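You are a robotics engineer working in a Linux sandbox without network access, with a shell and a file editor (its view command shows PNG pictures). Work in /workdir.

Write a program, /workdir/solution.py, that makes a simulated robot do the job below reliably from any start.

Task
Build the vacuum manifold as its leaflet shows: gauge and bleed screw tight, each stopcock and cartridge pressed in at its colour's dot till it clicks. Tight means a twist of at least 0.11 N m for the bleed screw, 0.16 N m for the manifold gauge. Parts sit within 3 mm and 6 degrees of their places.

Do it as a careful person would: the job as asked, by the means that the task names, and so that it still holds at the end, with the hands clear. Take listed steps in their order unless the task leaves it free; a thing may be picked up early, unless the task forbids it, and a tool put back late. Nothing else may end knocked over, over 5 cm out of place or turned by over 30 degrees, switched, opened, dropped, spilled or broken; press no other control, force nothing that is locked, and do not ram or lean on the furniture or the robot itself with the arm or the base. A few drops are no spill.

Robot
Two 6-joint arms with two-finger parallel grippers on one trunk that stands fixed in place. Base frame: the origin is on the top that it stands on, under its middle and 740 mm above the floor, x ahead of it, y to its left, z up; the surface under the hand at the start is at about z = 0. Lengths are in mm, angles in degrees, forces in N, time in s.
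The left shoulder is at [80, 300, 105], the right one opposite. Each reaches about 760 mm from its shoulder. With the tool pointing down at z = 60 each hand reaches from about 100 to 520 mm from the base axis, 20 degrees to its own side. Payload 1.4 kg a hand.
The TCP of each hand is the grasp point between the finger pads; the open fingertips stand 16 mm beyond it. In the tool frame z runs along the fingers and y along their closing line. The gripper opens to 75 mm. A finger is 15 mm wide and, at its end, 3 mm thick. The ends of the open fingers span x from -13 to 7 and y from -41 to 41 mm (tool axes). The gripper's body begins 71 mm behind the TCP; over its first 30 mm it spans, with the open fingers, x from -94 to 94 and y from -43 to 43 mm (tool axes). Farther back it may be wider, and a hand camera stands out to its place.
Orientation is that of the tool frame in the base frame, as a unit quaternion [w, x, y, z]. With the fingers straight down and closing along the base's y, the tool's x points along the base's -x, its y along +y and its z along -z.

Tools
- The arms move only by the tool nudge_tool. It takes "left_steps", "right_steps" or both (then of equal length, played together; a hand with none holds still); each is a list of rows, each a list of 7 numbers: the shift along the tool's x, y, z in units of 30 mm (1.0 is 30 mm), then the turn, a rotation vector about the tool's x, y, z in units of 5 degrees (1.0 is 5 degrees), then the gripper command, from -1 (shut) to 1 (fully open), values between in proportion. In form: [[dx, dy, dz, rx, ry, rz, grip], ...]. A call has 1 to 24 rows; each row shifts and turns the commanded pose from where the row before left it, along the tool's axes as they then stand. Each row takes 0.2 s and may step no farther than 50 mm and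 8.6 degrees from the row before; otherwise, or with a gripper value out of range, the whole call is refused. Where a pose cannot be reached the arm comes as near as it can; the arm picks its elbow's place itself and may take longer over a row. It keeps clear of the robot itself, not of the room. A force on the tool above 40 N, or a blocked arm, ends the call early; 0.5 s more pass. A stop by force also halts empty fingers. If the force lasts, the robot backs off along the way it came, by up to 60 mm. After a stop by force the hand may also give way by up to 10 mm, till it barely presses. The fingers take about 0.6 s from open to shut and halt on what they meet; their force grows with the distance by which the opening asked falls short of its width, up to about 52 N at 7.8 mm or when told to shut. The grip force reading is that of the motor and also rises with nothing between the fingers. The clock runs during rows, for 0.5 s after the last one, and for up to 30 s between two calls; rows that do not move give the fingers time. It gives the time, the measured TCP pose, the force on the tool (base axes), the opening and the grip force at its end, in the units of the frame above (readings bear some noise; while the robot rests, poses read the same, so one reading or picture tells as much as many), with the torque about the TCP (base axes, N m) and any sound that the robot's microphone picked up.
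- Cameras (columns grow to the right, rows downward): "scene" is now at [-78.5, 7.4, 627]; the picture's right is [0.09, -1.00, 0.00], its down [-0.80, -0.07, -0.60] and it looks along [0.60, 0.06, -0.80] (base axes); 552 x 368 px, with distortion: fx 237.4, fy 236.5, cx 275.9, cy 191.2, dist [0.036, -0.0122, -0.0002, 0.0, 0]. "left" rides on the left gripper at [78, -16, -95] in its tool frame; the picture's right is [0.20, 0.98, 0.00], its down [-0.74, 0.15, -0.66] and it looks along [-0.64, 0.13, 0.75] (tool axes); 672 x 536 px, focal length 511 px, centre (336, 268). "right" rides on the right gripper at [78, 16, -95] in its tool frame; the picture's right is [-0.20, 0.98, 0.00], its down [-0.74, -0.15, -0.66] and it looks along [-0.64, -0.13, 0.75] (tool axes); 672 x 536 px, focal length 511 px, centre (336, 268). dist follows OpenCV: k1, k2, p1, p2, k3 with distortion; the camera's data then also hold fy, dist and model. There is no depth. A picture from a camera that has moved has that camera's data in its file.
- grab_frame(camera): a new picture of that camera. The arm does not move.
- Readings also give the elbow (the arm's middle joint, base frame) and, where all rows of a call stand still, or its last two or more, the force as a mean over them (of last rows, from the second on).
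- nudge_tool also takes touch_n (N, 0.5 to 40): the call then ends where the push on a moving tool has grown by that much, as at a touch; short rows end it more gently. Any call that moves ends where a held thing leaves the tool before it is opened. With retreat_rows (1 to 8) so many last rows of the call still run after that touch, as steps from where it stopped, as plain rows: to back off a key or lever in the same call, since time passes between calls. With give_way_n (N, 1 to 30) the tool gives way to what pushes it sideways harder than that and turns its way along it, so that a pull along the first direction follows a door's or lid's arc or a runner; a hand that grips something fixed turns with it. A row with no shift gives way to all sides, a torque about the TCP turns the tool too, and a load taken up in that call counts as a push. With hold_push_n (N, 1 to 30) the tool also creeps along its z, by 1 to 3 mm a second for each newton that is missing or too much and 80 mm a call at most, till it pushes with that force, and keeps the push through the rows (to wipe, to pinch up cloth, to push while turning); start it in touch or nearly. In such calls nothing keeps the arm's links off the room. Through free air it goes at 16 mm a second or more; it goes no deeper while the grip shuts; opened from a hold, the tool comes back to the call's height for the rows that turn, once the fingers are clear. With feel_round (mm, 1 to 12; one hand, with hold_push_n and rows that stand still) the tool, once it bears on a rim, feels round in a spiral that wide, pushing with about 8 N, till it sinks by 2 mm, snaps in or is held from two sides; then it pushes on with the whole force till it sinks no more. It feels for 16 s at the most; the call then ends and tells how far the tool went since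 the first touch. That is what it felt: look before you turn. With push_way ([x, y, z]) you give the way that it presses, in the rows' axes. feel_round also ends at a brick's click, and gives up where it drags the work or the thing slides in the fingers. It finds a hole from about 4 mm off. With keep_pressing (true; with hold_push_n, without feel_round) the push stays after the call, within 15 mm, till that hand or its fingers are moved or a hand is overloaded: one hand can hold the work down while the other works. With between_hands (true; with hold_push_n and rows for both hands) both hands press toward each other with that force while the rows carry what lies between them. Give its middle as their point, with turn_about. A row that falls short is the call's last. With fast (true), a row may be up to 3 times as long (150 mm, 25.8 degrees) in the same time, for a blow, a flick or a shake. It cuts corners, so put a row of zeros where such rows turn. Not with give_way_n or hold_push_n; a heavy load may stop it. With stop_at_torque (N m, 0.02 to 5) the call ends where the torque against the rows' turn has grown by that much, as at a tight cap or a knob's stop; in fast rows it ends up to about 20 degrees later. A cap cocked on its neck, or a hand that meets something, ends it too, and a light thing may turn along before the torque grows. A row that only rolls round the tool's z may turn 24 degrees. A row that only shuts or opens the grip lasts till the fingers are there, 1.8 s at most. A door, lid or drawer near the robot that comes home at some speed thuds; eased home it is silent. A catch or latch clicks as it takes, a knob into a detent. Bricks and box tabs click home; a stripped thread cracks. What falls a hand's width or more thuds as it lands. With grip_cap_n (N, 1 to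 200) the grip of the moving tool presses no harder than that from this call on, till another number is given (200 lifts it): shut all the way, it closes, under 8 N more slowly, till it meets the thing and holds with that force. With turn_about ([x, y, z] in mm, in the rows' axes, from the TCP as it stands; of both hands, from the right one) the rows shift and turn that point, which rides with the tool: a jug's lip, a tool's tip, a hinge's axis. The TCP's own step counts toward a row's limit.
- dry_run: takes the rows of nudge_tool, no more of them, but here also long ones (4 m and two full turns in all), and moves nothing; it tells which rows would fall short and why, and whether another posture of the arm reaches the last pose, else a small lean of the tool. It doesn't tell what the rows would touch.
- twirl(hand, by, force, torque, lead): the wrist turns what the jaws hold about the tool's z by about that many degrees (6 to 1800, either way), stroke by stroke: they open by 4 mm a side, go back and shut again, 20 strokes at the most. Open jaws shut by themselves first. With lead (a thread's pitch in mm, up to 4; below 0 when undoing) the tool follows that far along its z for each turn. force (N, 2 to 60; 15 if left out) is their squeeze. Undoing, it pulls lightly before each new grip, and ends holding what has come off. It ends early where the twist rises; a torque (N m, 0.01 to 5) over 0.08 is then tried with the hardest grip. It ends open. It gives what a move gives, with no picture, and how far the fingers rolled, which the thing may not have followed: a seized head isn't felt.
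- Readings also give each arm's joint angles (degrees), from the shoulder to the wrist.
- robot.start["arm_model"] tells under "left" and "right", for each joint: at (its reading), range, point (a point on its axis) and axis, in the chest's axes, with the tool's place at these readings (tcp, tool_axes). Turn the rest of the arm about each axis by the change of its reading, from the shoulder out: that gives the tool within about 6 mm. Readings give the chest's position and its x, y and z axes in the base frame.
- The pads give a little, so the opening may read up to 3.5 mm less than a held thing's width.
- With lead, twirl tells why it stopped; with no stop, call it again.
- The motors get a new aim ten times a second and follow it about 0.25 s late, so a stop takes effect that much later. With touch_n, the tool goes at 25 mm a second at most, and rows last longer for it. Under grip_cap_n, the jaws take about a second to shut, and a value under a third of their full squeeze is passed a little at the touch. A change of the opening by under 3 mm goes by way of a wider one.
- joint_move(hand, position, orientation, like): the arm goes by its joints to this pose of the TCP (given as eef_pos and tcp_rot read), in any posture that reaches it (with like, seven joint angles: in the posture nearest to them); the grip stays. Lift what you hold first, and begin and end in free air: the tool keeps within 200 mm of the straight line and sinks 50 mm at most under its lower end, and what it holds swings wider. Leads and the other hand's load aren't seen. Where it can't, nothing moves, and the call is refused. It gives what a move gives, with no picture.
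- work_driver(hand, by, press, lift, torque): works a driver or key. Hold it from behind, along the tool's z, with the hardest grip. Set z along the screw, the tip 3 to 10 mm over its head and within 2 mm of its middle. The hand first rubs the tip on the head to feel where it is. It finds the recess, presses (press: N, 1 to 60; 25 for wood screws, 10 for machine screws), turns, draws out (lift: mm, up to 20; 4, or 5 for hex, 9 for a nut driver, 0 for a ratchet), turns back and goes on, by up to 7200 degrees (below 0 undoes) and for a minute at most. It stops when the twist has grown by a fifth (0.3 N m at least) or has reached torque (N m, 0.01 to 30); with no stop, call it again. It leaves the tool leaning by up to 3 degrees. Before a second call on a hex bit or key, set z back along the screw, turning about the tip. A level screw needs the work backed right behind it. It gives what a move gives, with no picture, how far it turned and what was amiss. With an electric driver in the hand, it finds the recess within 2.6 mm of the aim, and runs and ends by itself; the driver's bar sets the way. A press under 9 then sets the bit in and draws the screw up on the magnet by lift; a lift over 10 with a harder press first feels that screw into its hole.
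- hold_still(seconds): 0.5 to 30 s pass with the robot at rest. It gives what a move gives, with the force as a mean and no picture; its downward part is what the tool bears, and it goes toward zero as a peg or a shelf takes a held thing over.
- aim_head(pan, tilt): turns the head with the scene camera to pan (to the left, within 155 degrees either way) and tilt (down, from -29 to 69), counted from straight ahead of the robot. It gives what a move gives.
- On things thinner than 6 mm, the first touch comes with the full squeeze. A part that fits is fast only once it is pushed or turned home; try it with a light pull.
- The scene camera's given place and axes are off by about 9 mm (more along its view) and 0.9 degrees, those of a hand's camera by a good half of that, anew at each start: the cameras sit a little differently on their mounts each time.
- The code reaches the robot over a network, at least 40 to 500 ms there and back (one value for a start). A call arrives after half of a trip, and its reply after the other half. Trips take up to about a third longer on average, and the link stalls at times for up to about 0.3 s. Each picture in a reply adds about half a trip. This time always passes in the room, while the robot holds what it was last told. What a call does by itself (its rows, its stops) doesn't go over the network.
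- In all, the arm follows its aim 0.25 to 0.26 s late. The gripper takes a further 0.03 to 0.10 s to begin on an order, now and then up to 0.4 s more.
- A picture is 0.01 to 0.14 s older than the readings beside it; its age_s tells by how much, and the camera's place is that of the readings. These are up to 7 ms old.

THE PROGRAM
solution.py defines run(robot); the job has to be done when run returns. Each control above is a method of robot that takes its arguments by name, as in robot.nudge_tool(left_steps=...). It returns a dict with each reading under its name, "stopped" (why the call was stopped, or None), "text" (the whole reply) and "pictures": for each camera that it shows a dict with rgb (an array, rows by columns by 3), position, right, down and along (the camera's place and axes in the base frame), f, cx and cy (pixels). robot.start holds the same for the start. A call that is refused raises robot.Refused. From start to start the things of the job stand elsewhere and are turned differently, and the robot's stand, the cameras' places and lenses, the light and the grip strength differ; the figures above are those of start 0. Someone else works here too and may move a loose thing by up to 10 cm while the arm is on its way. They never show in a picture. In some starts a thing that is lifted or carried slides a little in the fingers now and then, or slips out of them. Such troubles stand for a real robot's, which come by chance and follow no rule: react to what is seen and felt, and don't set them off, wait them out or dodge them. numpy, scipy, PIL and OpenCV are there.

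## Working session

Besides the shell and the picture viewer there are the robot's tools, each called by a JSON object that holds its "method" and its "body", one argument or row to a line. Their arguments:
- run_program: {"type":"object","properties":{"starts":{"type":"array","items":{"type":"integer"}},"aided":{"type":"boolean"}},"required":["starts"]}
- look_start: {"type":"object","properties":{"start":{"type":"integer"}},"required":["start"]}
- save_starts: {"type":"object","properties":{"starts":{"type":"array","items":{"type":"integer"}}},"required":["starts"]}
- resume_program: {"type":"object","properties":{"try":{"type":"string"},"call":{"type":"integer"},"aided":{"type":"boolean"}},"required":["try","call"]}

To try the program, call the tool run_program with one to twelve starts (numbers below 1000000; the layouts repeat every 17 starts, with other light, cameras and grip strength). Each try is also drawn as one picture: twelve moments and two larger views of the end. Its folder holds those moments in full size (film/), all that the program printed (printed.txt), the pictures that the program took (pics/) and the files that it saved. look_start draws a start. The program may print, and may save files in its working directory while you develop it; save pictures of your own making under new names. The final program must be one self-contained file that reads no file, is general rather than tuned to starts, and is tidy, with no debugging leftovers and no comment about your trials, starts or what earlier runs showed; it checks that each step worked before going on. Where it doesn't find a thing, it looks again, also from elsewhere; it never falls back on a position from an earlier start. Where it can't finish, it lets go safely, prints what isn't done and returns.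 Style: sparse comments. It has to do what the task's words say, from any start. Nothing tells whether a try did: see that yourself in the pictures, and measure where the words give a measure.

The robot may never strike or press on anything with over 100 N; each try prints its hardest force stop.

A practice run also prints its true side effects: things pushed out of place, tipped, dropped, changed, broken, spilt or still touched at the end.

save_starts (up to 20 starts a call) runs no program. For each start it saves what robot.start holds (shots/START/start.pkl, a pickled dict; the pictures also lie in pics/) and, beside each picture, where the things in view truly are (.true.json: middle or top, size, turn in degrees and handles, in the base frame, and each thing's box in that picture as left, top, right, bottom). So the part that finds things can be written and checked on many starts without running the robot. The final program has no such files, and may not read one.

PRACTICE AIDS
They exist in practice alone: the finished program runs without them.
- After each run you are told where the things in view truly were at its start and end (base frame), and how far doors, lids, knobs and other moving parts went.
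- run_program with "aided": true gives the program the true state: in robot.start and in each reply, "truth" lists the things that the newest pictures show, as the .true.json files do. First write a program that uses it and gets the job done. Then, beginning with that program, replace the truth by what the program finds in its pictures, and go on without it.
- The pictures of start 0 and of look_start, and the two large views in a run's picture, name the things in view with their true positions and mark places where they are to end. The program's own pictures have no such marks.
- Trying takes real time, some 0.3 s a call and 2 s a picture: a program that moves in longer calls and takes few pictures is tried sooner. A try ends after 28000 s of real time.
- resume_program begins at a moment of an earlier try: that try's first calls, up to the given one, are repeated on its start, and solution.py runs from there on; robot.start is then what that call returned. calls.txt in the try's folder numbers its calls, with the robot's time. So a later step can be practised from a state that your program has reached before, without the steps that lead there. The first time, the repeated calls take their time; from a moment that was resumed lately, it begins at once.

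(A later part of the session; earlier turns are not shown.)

```bash
cd /workdir; cat src/g_hand.py src/f_world.py
```

```text
# ---------------------------------------------------------------- an arm

LAG = np.array([.25, .65, .52, .42, .38, .32])
STIFFNESS = np.array([80., 80, 80, 10, 10, 10]) * DEG
OPEN = 75.


class Arm:
    """Moves one arm and tells where its tool truly is.

    The errors are, six each: joint offsets, backlash, sag under weight, the stand, the tool, and a
    rest that fades as the arm moves.
    """
    REST = np.array([.45, .45, .45, .1, .1, .1])
    parent = None

    def __init__(self, robot, world, side):
        self.robot, self.world, self.side = robot, world, side
        self.sign = s = 1 if side == 'left' else -1
        self.chain = Chain(robot.start, side)
        self.errors = np.array([[0, .35, .1, 0, 0, 0], [-.165, -.05, -.01, -.04, -.08, -.05], [0, .04, .03, .45, .55, 0],
                                [2, 0, -3, -.1, -1.05, 0], [.7, .43 * s - .12, -.9, -.16 * s, 0, 0], [0] * 6])
        root = np.diag(np.r_[.5, .5, .5, 2.8, 1.6, 2, [.05] * 6, .01, .02, .02, .15, .15, .05,
                             2, 2, 2, .2, .35, .01, .6, .6, .6, .3, .3, .3, self.REST])
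        root[18, 3] = 4.1 * root[3, 3]
        world.join(self, root @ root.T)
        world.arms.append(self)
        self.camera = Body(world, 'camera', self, MOUNTS[side], [4.5, 4, 5, .5, .5, .5])
        self.q = np.array(robot.start[side + '_joint angles'])[JOINTS]
        self.sense = np.zeros(6)
        self.note(robot.start)
        self.aim, self.way = self.q.copy(), np.zeros(6)
        self.opening, self.held, self.weight = OPEN, None, 0.

    @property
    def shape(self):
        return gripper_shape(self.side, round(self.width))

    @property
    def pose(self):
        return self.model(self.q)

    def limbs(self):
        joints, _, tool = self.chain.skeleton(self.q + self.errors[0])
        for a, b in ((joints[1], joints[2]), (joints[2], joints[3]), (joints[3], tool @ (-170 * Z))):
            across = unit(np.cross(b - a, [.01, 1, .01]))
            yield limb_shape(round(norm(b - a), -1)), Pose(a, np.array([across, np.cross(unit(b - a), across), unit(b - a)]).T)

    def model(self, q):
        offset, backlash, sag, stand, tool, rest = self.errors
        hub = Pose(self.chain.points[0])
        flange = self.chain.forward(q + offset + backlash * self.sense + sag * self.chain.weight_torques(q))
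        return (hub.moved(stand) @ hub.inv() @ flange @ Pose().moved(tool)).moved(rest)

    def sensitivity(self):
        pose, J = self.chain.jacobian(self.q + self.errors[0])
        H = np.zeros((6, len(self.world.cov)))
        H[:, self.slot] = np.hstack([J, J * self.sense, J * self.chain.weight_torques(self.q),
                                     shift_twist(pose.p - self.chain.points[0]), turn_twist(pose.R), np.eye(6)])
        return H

    def correct(self, d):
        self.errors = self.errors + d.reshape(6, 6)

    def note(self, reply):
        w, *xyz = reply[self.side + '_tcp_rot']
        read = Pose(reply[self.side + '_eef_pos'], Rotation.from_quat([*xyz, w]).as_matrix())
        q = np.array(reply[self.side + '_joint angles'])[JOINTS]
        pose, J = self.chain.jacobian(q)
        trust = np.array([.2, .2, .2, .1, .1, .1])
        self.moved_to(q + np.linalg.solve(np.eye(6) + J.T @ (trust[:, None] * J), J.T @ (trust * read.minus(pose))))
        self.width = reply[self.side + '_gripper_width']
        self.reply = reply

    def moved_to(self, q):
        step = q - self.q
        self.sense = np.clip(self.sense + step / .3, -1, 1)
        self.q = q
        keep = np.exp(-norm(step) / 12)
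        rest, cov = slice(self.slot.stop - 6, self.slot.stop), self.world.cov
        self.errors[5] *= keep
        cov[rest] *= keep
        cov[:, rest] *= keep
        cov[rest, rest] += np.diag((1 - keep * keep) * self.REST ** 2)

    def picture(self):
        data = self.robot.grab_frame(camera=self.side)['pictures'][self.side]
        return Picture(data, self.camera)

    def bearing(self, point):
        way = point - self.chain.points[0]
        return np.arctan2(way[1], way[0]) / DEG

    def solve(self, goal, seed=None, margin=1.5):
        """Joint angles that bring the true tool to the goal, or None."""
        if seed is None:
            seed = np.array([self.bearing(goal.p) * self.chain.axes[0, 2], 25, 75, 70, 90, 0])
        q, left = self.chain.inverse(goal, seed, margin - 6)
        if left < 25:
            q, left = self.chain.inverse(goal, np.clip(q, *self.chain.range.T), margin, self.model)
        return q if left < .3 else None

    def slack(self, q):
        return np.abs(self.chain.range - q[:, None]).min()

    def reach(self, goal, seed):
        q = self.solve(goal, seed, 1.)
        if q is None:
            raise Trouble(f'the {self.side} arm cannot reach {goal.p.round()}')
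        return q

    def strain(self, q, force, point=None):
        """How far the joints must be aimed beyond q to press with a force (N) at a point."""
        pose, J = self.chain.jacobian(q + self.errors[0])
        lever = np.zeros(3) if point is None else point - self.model(q).p
        return (J[:3].T @ force / DEG + J[3:].T @ np.cross(lever, force)) / 1000 / STIFFNESS

    def carrying(self, q):
        return self.strain(q, Z * self.weight) if self.weight else np.zeros(6)

    def send(self, rows, **options):
        """Plays rows of shift (mm), turn (degrees) and opening; false if a stop that was asked for ended them."""
        rows = [[float(v) for v in (*shift / 30, *turn / 5, 2 * opening / OPEN - 1)] for shift, turn, opening in rows]
        self.heard = ''
        for i in range(0, len(rows), 24):
            self.note(self.robot.nudge_tool(**{self.side + '_steps': rows[i:i + 24]}, **options))
            self.heard += ' '.join(line for line in self.reply['text'].splitlines() if line.startswith('heard'))
            stopped = self.reply['stopped']
            if stopped:
                self.aim, self.way = self.q.copy(), np.zeros(6)
            if self.held and self.width < self.opening + 1:
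                raise Dropped(f'the {self.held.name} slipped out of the {self.side} hand')
            if stopped and options:
                return False
            if stopped:
                raise Trouble(f'the {self.side} arm was stopped: {stopped}')
        return True

    def command(self, aims, **options):
        """Sends the motors through these joint aims."""
        rows, pose = [], self.chain.forward(self.aim)
        for q in np.clip(aims, *(self.chain.range + [.2, -.2]).T):
            step = pose.inv() @ self.chain.forward(q)
            count = int(max(norm(step.p) / 45, norm(rotvec(step.R)) / 8.4)) + 1
            for part in [self.chain.forward(self.aim + (q - self.aim) * (i + 1) / count) for i in range(count)]:
                step, pose = pose.inv() @ part, part
                rows.append((step.p, rotvec(step.R), self.opening))
            self.aim = q
        return self.send(rows, **options)

    def follow(self, path, **options):
        """Goes through the joint angles of the path, aiming ahead by what friction and backlash hold back."""
        lag = self.way * np.clip(self.way * (self.aim - self.q - self.carrying(self.q)), .3 * LAG, 2.2 * LAG)
        aims, last = [], self.q
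        for q in path:
            turned = (q - last) * self.way < -.08 + 9 * (self.way == 0)
            self.way = np.where(turned, np.sign(q - last), self.way)
            lag = np.where(turned, self.way * LAG, lag)
            last = np.where((q - last) * self.way > 0, q, last)
            aims.append(q + lag - self.errors[1] * (self.way - self.sense) + self.carrying(q))
        return self.command(aims + aims[-1:], **options)

    def press(self, goal, forces, point):
        """Presses with these forces, one after the other, while the tool stays at about the goal."""
        q = self.reach(goal, self.q)
        self.command([q + self.carrying(q) + self.strain(q, np.array(force), point) for force in forces])
        self.way = np.zeros(6)

    def twist(self, torque):
        """Bears on what the fingers hold with this torque (N m) for a moment; gives the angle that it yielded."""
        was, strain = self.pose, self.chain.jacobian(self.q)[1][3:].T @ torque / STIFFNESS
        self.command([self.q + strain * share for share in (.4, .7, 1, 1)])
        self.way = np.zeros(6)
        return self.pose.minus(was)[3:] @ unit(torque)

    def paced(self, corners, speed):
        """Joint angles for each row along the corners, eased at both ends; speed is in mm a row."""
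        corners = np.array(corners)
        poses = [self.chain.forward(q) for q in corners]
        legs = [max(norm(a.minus(b) * [1, 1, 1, 0, 0, 0]), 4.5 * norm(a.minus(b)[3:]), 5 * np.abs(qa - qb).max(), 1e-6)
                for a, b, qa, qb in zip(poses, poses[1:], corners, corners[1:])]
        count = int(sum(legs) / speed) + (3 if sum(legs) > speed else 1)
        weights = np.minimum(np.minimum(np.arange(count) + 1, count - np.arange(count)), 3)
        along = np.cumsum(weights) / weights.sum() * sum(legs)
        return list(np.array([np.interp(along, np.r_[0, np.cumsum(legs)], column) for column in corners.T]).T)

    def angles(self, poses):
        return list(itertools.accumulate(poses, lambda q, pose: self.reach(pose, q), initial=self.q))[1:]

    def trace(self, poses, speed):
        self.follow(self.paced([self.q] + self.angles(poses), speed))

    def line(self, goal, speed=12.):
        start = self.pose
        way = goal.minus(start)
        count = int(max(norm(way[:3]) / 15, norm(way[3:]) / 5)) + 1
        self.trace([start.moved(way * (i + 1) / count) for i in range(count)], speed)

    def settle(self, goal, within, tries=3):
        """Works the pads to their place against the friction."""
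        for _ in range(tries):
            if norm((goal @ PAD - self.pose @ PAD) * [1, 1, .7]) > within:
                self.trace([goal], 2)

    def grip(self, opening):
        self.opening = float(np.clip(opening, 0, OPEN))
        self.command([self.aim] * 3)

    def rise(self, height):
        """Goes straight up by this much, or as far as it can."""
        for goal in (raised(self.pose, height * share) for share in (1, .7, .4)):
            if self.solve(goal, self.q, 1.) is not None:
                return self.line(goal, 10)

    def gaps(self, path, without=(), width=None):
        """Clearance of the hand and its load at each of these joint angles."""
        skin = gripper_shape(self.side, round(width or self.width)).skin
        load = self.held.family() if self.held else []
        if load:
            skin = np.vstack([skin, self.held.local @ self.held.shape.skin])
        path = np.array(path)
        gaps = self.world.clearance((self.model(path) @ skin).reshape(-1, 3), [self, *load, *without])
        return np.minimum(gaps.reshape(len(path), -1).min(1), self.own_gaps(path, skin))

    def own_gaps(self, path, skin):
        """Clearance of points of the tool from the arm's own foot and upper arm, and of the arm from the wall."""
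        (foot, shoulder, elbow, *wrist), _, tool = self.chain.skeleton(np.array(path))
        gaps = [joint[:, 1] - 48 - self.world.wall for joint in (elbow, *wrist[:2])]
        for a, b in ((foot * [1, 1, 0], shoulder), (shoulder, elbow)):
            pts, way = tool @ skin[::2] - a[:, None], (b - a)[:, None]
            pts -= np.clip((pts * way).sum(2) / (way * way).sum(2), 0, 1)[..., None] * way
            gaps.append(np.sqrt((pts * pts).sum(2).min(1)) - 58)
        return np.min(gaps, axis=0)

    def route(self, goal, margin):
        """Corners of a clear way to the goal in joint space."""
        ends = np.array([self.q, goal])
        end_gaps = np.minimum(self.gaps(ends), margin) - 2.5
        end_points = self.model(ends).p
        rng, limits = self.world.rng, (self.chain.range + [2, -2]).T
        lift = np.array([0, -.6, .5, .1, 0, 0])
        ways = [[]] + [[q + lift * a for q, a in zip(ends, pair)] for pair in itertools.product((0, 5, 10, 16, 24), repeat=2)]
        ways.sort(key=lambda way: sum(norm(v - q) for v, q in zip(way, ends)))
        for size in np.linspace(4, 22, 120):
            ways.append([q + lift * size * rng.uniform(0, 1.5) + rng.normal(size=6) * size * .4 for q in ends])
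        best = -np.inf, None
        for i, way in enumerate(ways):
            corners = [self.q, *(np.clip(q, *limits) for q in way), goal]
            path = np.array(self.paced(corners, 14))
            away = np.linalg.norm(self.model(path).p[:, None] - end_points, axis=2)
            need = np.minimum((end_gaps + .2 * np.maximum(away - 15, 0)).min(1), margin)
            if (self.gaps(path[2::5]) - need[2::5]).min() > best[0] if len(path) > 5 else True:
                best = max(best, ((self.gaps(path) - need).min(), corners), key=lambda pair: pair[0])
            if best[0] >= -.03 * i:
                break
        note('route', i, best[0]) if i > 26 else 0
        if best[0] < -.6 * margin:
            raise Blocked(f'no clear way for the {self.side} arm')
        return best[1]

    def travel(self, goal, margin=22., speed=30.):
        """Goes round everything to a pose or to joint angles."""
        q = self.solve(goal) if isinstance(goal, Pose) else goal
        if q is None:
            raise Trouble(f'the {self.side} arm cannot reach {goal.p.round()}')
        self.follow(self.paced(self.route(q, margin), speed))
        self.restate()

    def restate(self):
        """Gives the motors their aim outright, so that the errors of relative rows do not add up."""
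        pose = self.chain.forward(self.aim)
        x, y, z, w = Rotation.from_matrix(pose.R).as_quat().tolist()
        try:
            self.note(self.robot.joint_move(hand=self.side, position=pose.p.tolist(), orientation=[w, x, y, z],
                                            like=np.insert(self.aim, 2, 0).tolist()))
        except self.robot.Refused:
            pass


class Head:
    """The scene camera."""

    def __init__(self, robot, world):
        self.robot, self.mount = robot, Body(world, 'head')
        self.camera = Body(world, 'camera', self.mount, Pose(), [5, 5, 8, .6, .6, .6])

    def picture(self):
        data = self.robot.grab_frame(camera='scene')['pictures']['scene']
        self.mount.local = stated_pose(data)
        return Picture(data, self.camera, 9.)


# ---------------------------------------------------------------- what is known of the room

class Trouble(Exception):
    pass


class Blocked(Trouble):
    pass


class Dropped(Trouble):
    pass


class Body:
    """A thing with an uncertain pose in the frame of its parent."""

    def __init__(self, world, kind, parent=None, local=None, spread=np.zeros(6)):
        self.world, self.kind, self.parent, self.local = world, kind, parent, local or Pose()
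        self.name = kind
        world.join(self, np.diag(np.square(spread)))

    @property
    def shape(self):
        return SHAPES[self.kind]

    @property
    def pose(self):
        return self.parent.pose @ self.local if self.parent else self.local

    def sensitivity(self):
        """How the pose in the room depends on the errors of all estimates."""
        if not self.parent:
            return np.eye(len(self.world.cov))[self.slot]
        R = self.parent.pose.R
        H = shift_twist(R @ self.local.p) @ self.parent.sensitivity()
        H[:, self.slot] = turn_twist(R)
        return H

    def correct(self, d):
        self.local = self.local.moved(d)

    def put(self, parent, local, spread):
        """Forgets the old pose; the spread is given in the parent's axes."""
        self.parent, self.local = parent, local
        cov = self.world.cov
        cov[self.slot] = cov[:, self.slot] = 0
        self.loosen(spread)

    def loosen(self, spread, height=0.):
        """Allows for a further motion about the point at this height on the thing's axis."""
        A = shift_twist(-height * self.local.R[:, 2])
        self.world.cov[self.slot, self.slot] += A @ np.diag(np.square(spread)) @ A.T

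    def spin(self, angle):
        """Allows for a turn about the thing's own axis."""
        axis = np.r_[0, 0, 0, self.local.R[:, 2] * angle]
        self.world.cov[self.slot, self.slot] += np.outer(axis, axis)

    def pass_to(self, parent):
        """Stays where it is, but goes with another parent from now on."""
        world, at = self.world, parent.pose if parent else Pose()
        F = np.eye(len(world.cov))
        F[self.slot] = turn_twist(at.R.T) @ world.relative(self, parent)
        world.cov = F @ world.cov @ F.T
        self.parent, self.local = parent, at.inv() @ self.pose

    def pinch(self, height, round_):
        """Takes in that the thing lies square between the pads of its parent, held at this height."""
        axis, across = self.local.R[:, 2], self.local.R[:, 1]
        H, miss = np.zeros((6, 6)), np.zeros(6)
        H[0], miss[0] = shift_twist(height * axis)[1] / .2, -(self.local @ (Z * height))[1] / .2
        for row, v in enumerate([axis] if round_ else [axis, np.cross(across, axis)], 1):
            H[row, 3:], miss[row] = np.cross(v, Y) / .4, -v[1] / DEG / .4
        self.world.update(np.eye(len(self.world.cov))[self.slot], H.T @ H, H.T @ miss)

    def slide(self, distance):
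        """Allows for a slide between the pads or on the table."""
        if self.parent:
            self.loosen([distance, .05, distance, .05, distance, .05], (self.local.inv() @ PAD)[2])
        else:
            self.loosen([distance, distance, 0, 0, 0, distance / 2])

    @property
    def root(self):
        """The thing that this one moves with: it stands on the table or is held."""
        return self.parent.root if isinstance(self.parent, Body) else self

    def family(self):
        return [self] + [b for child in self.world.things if child.parent is self for b in child.family()]


class World:
    """One Kalman filter over the things, the cameras and the errors of the arms."""

    def __init__(self):
        self.cov = np.zeros((0, 0))
        self.members, self.things, self.arms = [], [], []
        self.rng = np.random.default_rng(0)
        self.put_wall(-400)

    def put_wall(self, y):
        self.wall, self.room = y, [(shape, Pose()) for shape in room_shapes(y)]

    def join(self, member, cov):
        member.slot = slice(len(self.cov), len(self.cov) + len(cov))
        self.cov = block_diag(self.cov, cov) if len(self.cov) else cov
        self.members.append(member)

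    def add(self, kind, parent, local, spread):
        self.things.append(Body(self, kind, parent, local, spread))
        return self.things[-1]

    def relative(self, body, other):
        H = body.sensitivity()
        return H - shift_twist(body.pose.p - other.pose.p) @ other.sensitivity() if other else H

    def doubt(self, body, other):
        H = self.relative(body, other)
        return H @ self.cov @ H.T

    def update(self, H, info, pull):
        cross = self.cov @ H.T
        gain = cross @ np.linalg.inv(np.eye(6) + info @ H @ cross)
        self.cov = self.cov - gain @ info @ cross.T
        self.cov = (self.cov + self.cov.T) / 2
        change = gain @ pull
        for member in self.members:
            member.correct(change[member.slot])

    def scene(self, without=()):
        pairs = [(b.shape, b.pose) for b in self.things + self.arms if b not in without]
        return pairs + [pair for arm in self.arms if arm not in without for pair in arm.limbs()]

    def in_sight(self, point, eyes, without):
        """Which of the eyes have a free view of the point."""
        rays, free = unit(eyes - point), np.ones(len(eyes), bool)
        for shape, pose in self.scene(without):
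            for solid in shape.solids:
                if solid.colour is not None:
                    free &= solid.hit(pose.inv() @ point, rays @ pose.R) == np.inf
        return free

    def fit(self, pic, group):
        """Fits the things of the group, as one with the first, to the picture."""
        pic.pose = pic.camera.pose
        floor = np.array([.2, .2, .2, .045, .045, .045]) * pic.grain
        cov = self.doubt(group[0], pic.camera) + np.diag(floor ** 2)
        return best_fit(pic, [(b.shape, b.pose) for b in group], self.scene(group), cov, self.rng)

    def accept(self, pic, body, fit):
        floor = np.diag([.15, .15, .15, .05, .05, .05]) ** 2 * pic.grain ** 2
        soften = np.linalg.inv(np.eye(6) + fit.info @ floor)
        self.update(self.relative(body, pic.camera), soften @ fit.info, soften @ fit.pull)

    def see(self, pic, group, slides=(0,)):
        """Corrects the estimates if the picture shows the group where it is expected, or slid a little."""
        body, cov = group[0], self.cov.copy()
        for slide in slides:
            if slide:
                body.root.slide(slide)
            fit = self.fit(pic, group)
            need = body.shape.need + (.004 * slide if slide else -.12 * (body.parent in self.arms))
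            fit.good = fit.share > need and fit.count >= 14 + 2 * slide and fit.surprise < 32
            if fit.good:
                self.accept(pic, body, fit)
                return True
        self.cov = cov
        return False

    def seek(self, pic, body, middle, half, need=0.):
        """Looks for a thing anywhere in a box on the table; true if it was found."""
        group = body.family()
        members, others = [(b.shape, body.pose.inv() @ b.pose) for b in group], self.scene(group)
        pic.pose = pic.camera.pose
        step, yaws = 9., body.pose.yaw + np.arange(-75, 76, 30)
        if body.kind == 'chamber':
            pic, step = pic.thin_lines(), 4.5
        places = hunt(pic, members, others, middle, half, yaws, step)
        free = (at for at in places if self.clearance(raised(at, 8) @ body.shape.skin, group + self.arms, False).min() > -6)
        cov = np.diag([6, 6, 4, .6, .6, 4.]) ** 2
        fits = [best_fit(pic, [(shape, at @ pose) for shape, pose in members], others, cov, self.rng)
                for at in itertools.islice(free, 8)]
        best = max(fits, key=lambda fit: fit.share * min(fit.count, 60), default=None)
        if best is None or best.share < max(need, body.shape.need) or best.count < 40:
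            return False
        body.put(None, best.origin, [60, 60, .05, .05, .05, 20])
        self.accept(pic, body, best)
        return True

    def clearance(self, pts, without=(), room=True):
        """Distance of each point from the nearest thing, as far as 50 mm."""
        gap = np.minimum(pts[:, 2], 50)
        low, high = pts.min(0) - 50, pts.max(0) + 50
        for shape, pose in [(b.shape, b.pose) for b in self.things + self.arms if b not in without] + room * self.room:
            skin = pose @ shape.skin
            if (skin.min(0) < high).all() and (skin.max(0) > low).all():
                near = np.flatnonzero(pts[:, 2] < skin[:, 2].max() + 50)
                for k in range(2):
                    near = near[(pts[near, k] > skin[:, k].min() - 50) & (pts[near, k] < skin[:, k].max() + 50)]
                gap[near] = np.minimum(gap[near], shape.gap(pose.inv() @ pts[near]))
        return gap
```

```bash
cd /workdir; cat src/a_geo.py src/b_arm.py; cat dev/harness.py dev/build.py
```

```text
import contextlib
import copy
import itertools
from collections import namedtuple
from functools import lru_cache

import cv2
import numpy as np
from scipy.linalg import block_diag
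from scipy.spatial import ConvexHull
from scipy.spatial.transform import Rotation

X, Y, Z = np.eye(3)
DEG = np.pi / 180


# ---------------------------------------------------------------- geometry

def unit(v):
    v = np.asarray(v, float)
    return v / np.maximum(np.linalg.norm(v, axis=-1, keepdims=True), 1e-12)


def norm(v):
    return float(np.linalg.norm(v))


def rot(v):
    """Rotation matrix of a rotation vector in degrees."""
    return cv2.Rodrigues(np.asarray(v, float) * DEG)[0]


def rotvec(R):
    return cv2.Rodrigues(R)[0][:, 0] / DEG


def skew(v):
    return np.array([[0, -v[2], v[1]], [v[2], 0, -v[0]], [-v[1], v[0], 0.]])


def wrap(angle, period=360.):
    return (angle + period / 2) % period - period / 2


class Pose:
    """A place and its axes, or a row of them."""

    def __init__(self, p=(0, 0, 0), R=None):
        self.p = np.asarray(p, float)
        self.R = np.eye(3) if R is None else R

    def __matmul__(self, other):
        if isinstance(other, Pose):
            return Pose((self.R @ other.p[..., None])[..., 0] + self.p, self.R @ other.R)
        return other @ self.R.swapaxes(-1, -2) + (self.p if self.p.ndim == 1 else self.p[:, None])

    def inv(self):
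        return Pose(-self.R.T @ self.p, self.R.T)

    def moved(self, d):
        """Shifted by d[:3] and turned by d[3:] about its own origin, in the outer axes."""
        return Pose(self.p + d[:3], rot(d[3:]) @ self.R if len(d) > 3 else self.R)

    def minus(self, other):
        return np.r_[self.p - other.p, rotvec(self.R @ other.R.T)]

    @property
    def yaw(self):
        return np.arctan2(self.R[1, 0], self.R[0, 0]) / DEG

    @property
    def tilt(self):
        return np.arccos(np.clip(self.R[2, 2], -1, 1)) / DEG


def flat(x, y, z=0., yaw=0.):
    return Pose([x, y, z], rot([0, 0, yaw]))


def raised(pose, height):
    return pose.moved(Z * height)


def shift_twist(r):
    """Maps a small motion about one point to the same motion about a point r from it."""
    A = np.eye(6)
    A[:3, 3:] = -skew(r) * DEG
    return A


def turn_twist(R):
    return np.kron(np.eye(2), R)


def hand_axes(yaw, pitch=0.):
    """Fingers down, leaning by pitch towards the heading yaw; the camera is behind."""
    return rot([0, 0, yaw]) @ rot([0, -pitch, 0]) @ np.diag([-1., 1, -1])


# ---------------------------------------------------------------- kinematics

JOINTS = [0, 1, 3, 4, 5, 6]
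BEYOND = np.triu(np.ones((6, 6))) * [0, 1.47, .98, .47, .4, .7]  # kg of the links that each joint bears


class Chain:
    """An arm's joints, from the model that the robot gives."""

    def __init__(self, start, side):
        model = start['arm_model'][side]
        chest = np.array(start['chest position'])
        self.at = np.array(model['at'])[JOINTS]
        self.range = np.array(model['range'])[JOINTS]
        self.points = np.array(model['point'])[JOINTS] + chest
        self.axes = unit(np.array(model['axis'])[JOINTS])
        self.tool = Pose(model['tcp'] + chest, Rotation.from_matrix(np.array(model['tool_axes']).T).as_matrix())
        self.twists = np.array([np.vstack([np.column_stack([skew(axis), np.cross(point, axis)]), np.zeros(4)])
                                for point, axis in zip(self.points, self.axes)])

    def skeleton(self, q):
        """The joints' points and axes and the tool's pose, for one set of angles or a row of them."""
        angle = np.moveaxis(q - self.at, -1, 0)[..., None, None] * DEG
        twists = self.twists if angle.ndim == 3 else self.twists[:, None]
        links = np.eye(4) + np.sin(angle) * twists + (1 - np.cos(angle)) * (twists @ twists)
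        for i in range(1, 6):
            links[i] = links[i - 1] @ links[i]
        R, p = links[..., :3, :3], links[..., :3, 3]
        points, axes = (np.einsum('j...ab,jb->j...a', R, v) for v in (self.points, self.axes))
        return points + p, axes, Pose(p[-1], R[-1]) @ self.tool

    def forward(self, q):
        return self.skeleton(q)[2]

    def jacobian(self, q):
        """The tool's pose and its motion (mm, degrees) for each degree of each joint."""
        points, axes, tool = self.skeleton(q)
        return tool, np.vstack([np.cross(axes, tool.p - points).T * DEG, axes.T])

    def weight_torques(self, q):
        """Rough torques (N m) that the arm's own weight puts on its joints."""
        p, axes, tool = self.skeleton(q)
        centres = np.array([p[0], *(p[1:4] + p[2:5]) / 2, p[5], tool.p + tool.R @ [-40, 0, -95]])
        lever = np.einsum('jk,k...->j...', BEYOND, centres) - np.einsum('jk,j...->j...', BEYOND, p)
        return .00981 * (lever[..., 0] * axes[..., 1] - lever[..., 1] * axes[..., 0]).T

    def inverse(self, goal, q, margin=0., forward=None):
        """Joint angles for a pose, and what is left of the way (mm)."""
        scale = np.array([1, 1, 1, 3.5, 3.5, 3.5])
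        for _ in range(40):
            pose, J = self.jacobian(q)
            miss = goal.minus(forward(q) if forward else pose) * scale
            if norm(miss) < .02:
                break
            J = J * scale[:, None]
            step = np.linalg.solve(J.T @ J + .003 * np.eye(6), J.T @ miss)
            step *= min(1, 25 / np.abs(step).max())
            new = np.clip(q + step, self.range[:, 0] + margin, self.range[:, 1] - margin)
            if np.abs(new - q).max() < max(1e-3, norm(miss) / 2000):
                break
            q = new
        return q, norm(miss)
import pickle, time, sys, io, traceback, re
np.set_printoptions(precision=1,suppress=True,linewidth=200)
NOTES=open('notes.txt','w')
_print=print
def note(*a):
    _print('  [%d]'%DBG['rob'].n,*['%.1f'%v if isinstance(v,float) else v for v in a],file=NOTES,flush=True)
def print(*a):
    note(*a); _print('[%d]'%DBG['rob'].n,*a)
class Rob:
    def __init__(s,robot): s.r=robot; s.start=robot.start; s.Refused=robot.Refused; s.n=0; s.log=[]; s.truth={}
    def __getattr__(s,name):
        def call(**k):
            try: r=getattr(s.r,name)(**k)
            except s.Refused as e:
                note('REFUSED',name,str(e)[:200]); raise
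            s.n+=1
            for t in r.get('truth') or []: s.truth[t['name']]=t
            s.log.append((s.n,name,k,{a:b for a,b in r.items() if a not in('pictures',)}))
            for l in r['text'].split('\n'):
                if name!='grab_frame' and not re.match(r'(t:|left_|right_|chest|head pan|truth|(left|right) joints allow)',l): note('<%s> %s'%(name,l[:260]))
            return r
        return call
class Pk(pickle.Pickler):
    def persistent_id(s,o): return 'robot' if isinstance(o,Rob) else None
def unpickle(f,rob):
    class U(pickle.Unpickler):
        def persistent_load(s,i): return rob
        def find_class(s,m,n): return globals()[n] if n in globals() and not m.startswith(('numpy','builtins')) else super().find_class(m,n)
    return U(f).load()
def dump(o,f):
    import types
    m=sys.modules.setdefault(Job.__module__,types.ModuleType(Job.__module__))
    for k,v in list(globals().items()):
        if isinstance(v,type): setattr(m,k,v)
    Pk(f).dump(o)
DBG=dict(pic=None,fits=[],n=0,rob=None)
def flush():
    pic=DBG['pic']
    if pic is None: return
    k=2; a=cv2.resize(pic.rgb.astype(np.uint8)[:,:,::-1],None,fx=k,fy=k,interpolation=cv2.INTER_CUBIC)
    txt=[]
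    for g,f in DBG['fits']:
        e=f.edges; ok=getattr(f,'seen',None)
        if ok is None or len(ok)!=e.n: ok=np.zeros(e.n,bool)
        for uv,o in zip(e.uv,ok): cv2.circle(a,tuple(((uv+.5)*k*4-2).astype(int)),6 if pic.grain==1 else 3,((0,255,0) if getattr(f,'good',1) else (255,255,0)) if o else (0,0,255),-1,cv2.LINE_AA,2)
        txt.append('%s %.2f n%d s%.0f%s'%(g,f.share,f.count,f.surprise,'' if getattr(f,'good',1) else ' BAD'))
        FITLOG.append((DBG['n'],pic.grain,g,f.share,f.count,e.n,f.surprise,getattr(f,'good',None)))
    if pic.rgb.shape[1]>600: a=a[::-1,::-1].copy()
    for i,t in enumerate(['call %d'%DBG['n']]+txt): cv2.putText(a,t,(8,30+30*i),0,.9,(0,255,255),2,cv2.LINE_AA)
    cv2.imwrite('d%04d.jpg'%DBG['n'],a,[1,70])
    bad=[t for t in txt if 'BAD' in t]
    if bad: note('pic',DBG['n'],'; '.join(bad))
    DBG['pic']=None
_fit=World.fit
def fit_(s,pic,group,*a,**k):
    if DBG['pic'] is None or DBG['n']!=DBG['rob'].n:
        flush(); DBG.update(pic=pic,fits=[],n=DBG['rob'].n)
        if SAVE:
            with open('w%04d.pkl'%DBG['n'],'wb') as f: dump((s,{**vars(pic),'rgb':cv2.imencode('.jpg',pic.rgb.astype(np.uint8),[1,97,cv2.IMWRITE_JPEG_SAMPLING_FACTOR,cv2.IMWRITE_JPEG_SAMPLING_FACTOR_444])[1],'blurs':{}}),f)
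    f=_fit(s,pic,group,*a,**k); DBG['fits'].append((getattr(group[0],'name','fingers'),f)); return f
World.fit=fit_
_glance=Job.glance
def glance_(s,*a,**k):
    r=_glance(s,*a,**k); flush(); return r
Job.glance=glance_
_note=Arm.note
def note_(s,reply):
    _note(s,reply)
    if hasattr(s,'aim'): AIMS.append((DBG['rob'].n,s.side,s.aim.copy(),s.q.copy(),np.r_[reply[s.side+'_ft_force'],reply[s.side+'_wrist_torque']],s.held and s.held.name,s.pose.p,s.pose.R,s.held and s.held.pose.p,s.held and s.held.pose.R))
Arm.note=note_; AIMS=[]; FITLOG=[]
def checkpoint(job,name):
    with open('ck_%s.pkl'%name.replace(' ','_'),'wb') as f: dump((job,name,DBG['rob'].n),f)
    _print('==',name,'call',DBG['rob'].n,'%.0fs'%(time.time()-T0),'cpu %.0f'%time.process_time(),file=NOTES,flush=True)
T0=time.time()
def run(robot):
    rob=DBG['rob']=Rob(robot); skip=None; job=None
    try:
        if RESUME:
            job,skip,rob.n=unpickle(open(RESUME,'rb'),rob); skip=FROM or skip
        else:
            job=Job(rob); job.survey()
        for step in LEAFLET:
            if skip and step.part!=skip: continue
            skip=None
            checkpoint(job,step.part)
            if step.part==UNTIL: break
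            job.do(step)
        else:
            for arm in job.world.arms: job.park(arm)
            print('all done')
    except Exception as e:
        note(traceback.format_exc()[-900:]); print('ENDED',repr(e))
        if job:
            for side in('scene','left','right'): rob.grab_frame(camera=side)
            checkpoint(job,'end')
    flush(); pickle.dump((rob.log,AIMS,FITLOG),open('log.pkl','wb'))
import sys,glob,os
o=dict(RESUME=None,FROM=None,UNTIL=None,SAVE=1,X=None)
o.update(a.split('=') for a in sys.argv[1:])
s=''.join(open(f).read() for f in sorted(glob.glob('/workdir/src/*.py')))
if o['RESUME']:
    r,c=o['RESUME'].split(':'); o['RESUME']=glob.glob(f'/workdir/runs/{r}/ck_{c}.pkl')[0]
    for l in open(os.path.dirname(o['RESUME'])+'/notes.txt'):
        if l.startswith('== '+c.replace('_',' ')): print(l)
s+='\n\n'+''.join(f'{k}={(int(v) if str(v).isdigit() else v)!r}\n' for k,v in o.items() if k!='X')+open('/workdir/dev/harness.py').read()
if o['X']: s+='\n'+open('/workdir/dev/'+o['X']).read()
open('/workdir/solution.py','w').write(s); compile(s,'s','exec')
```

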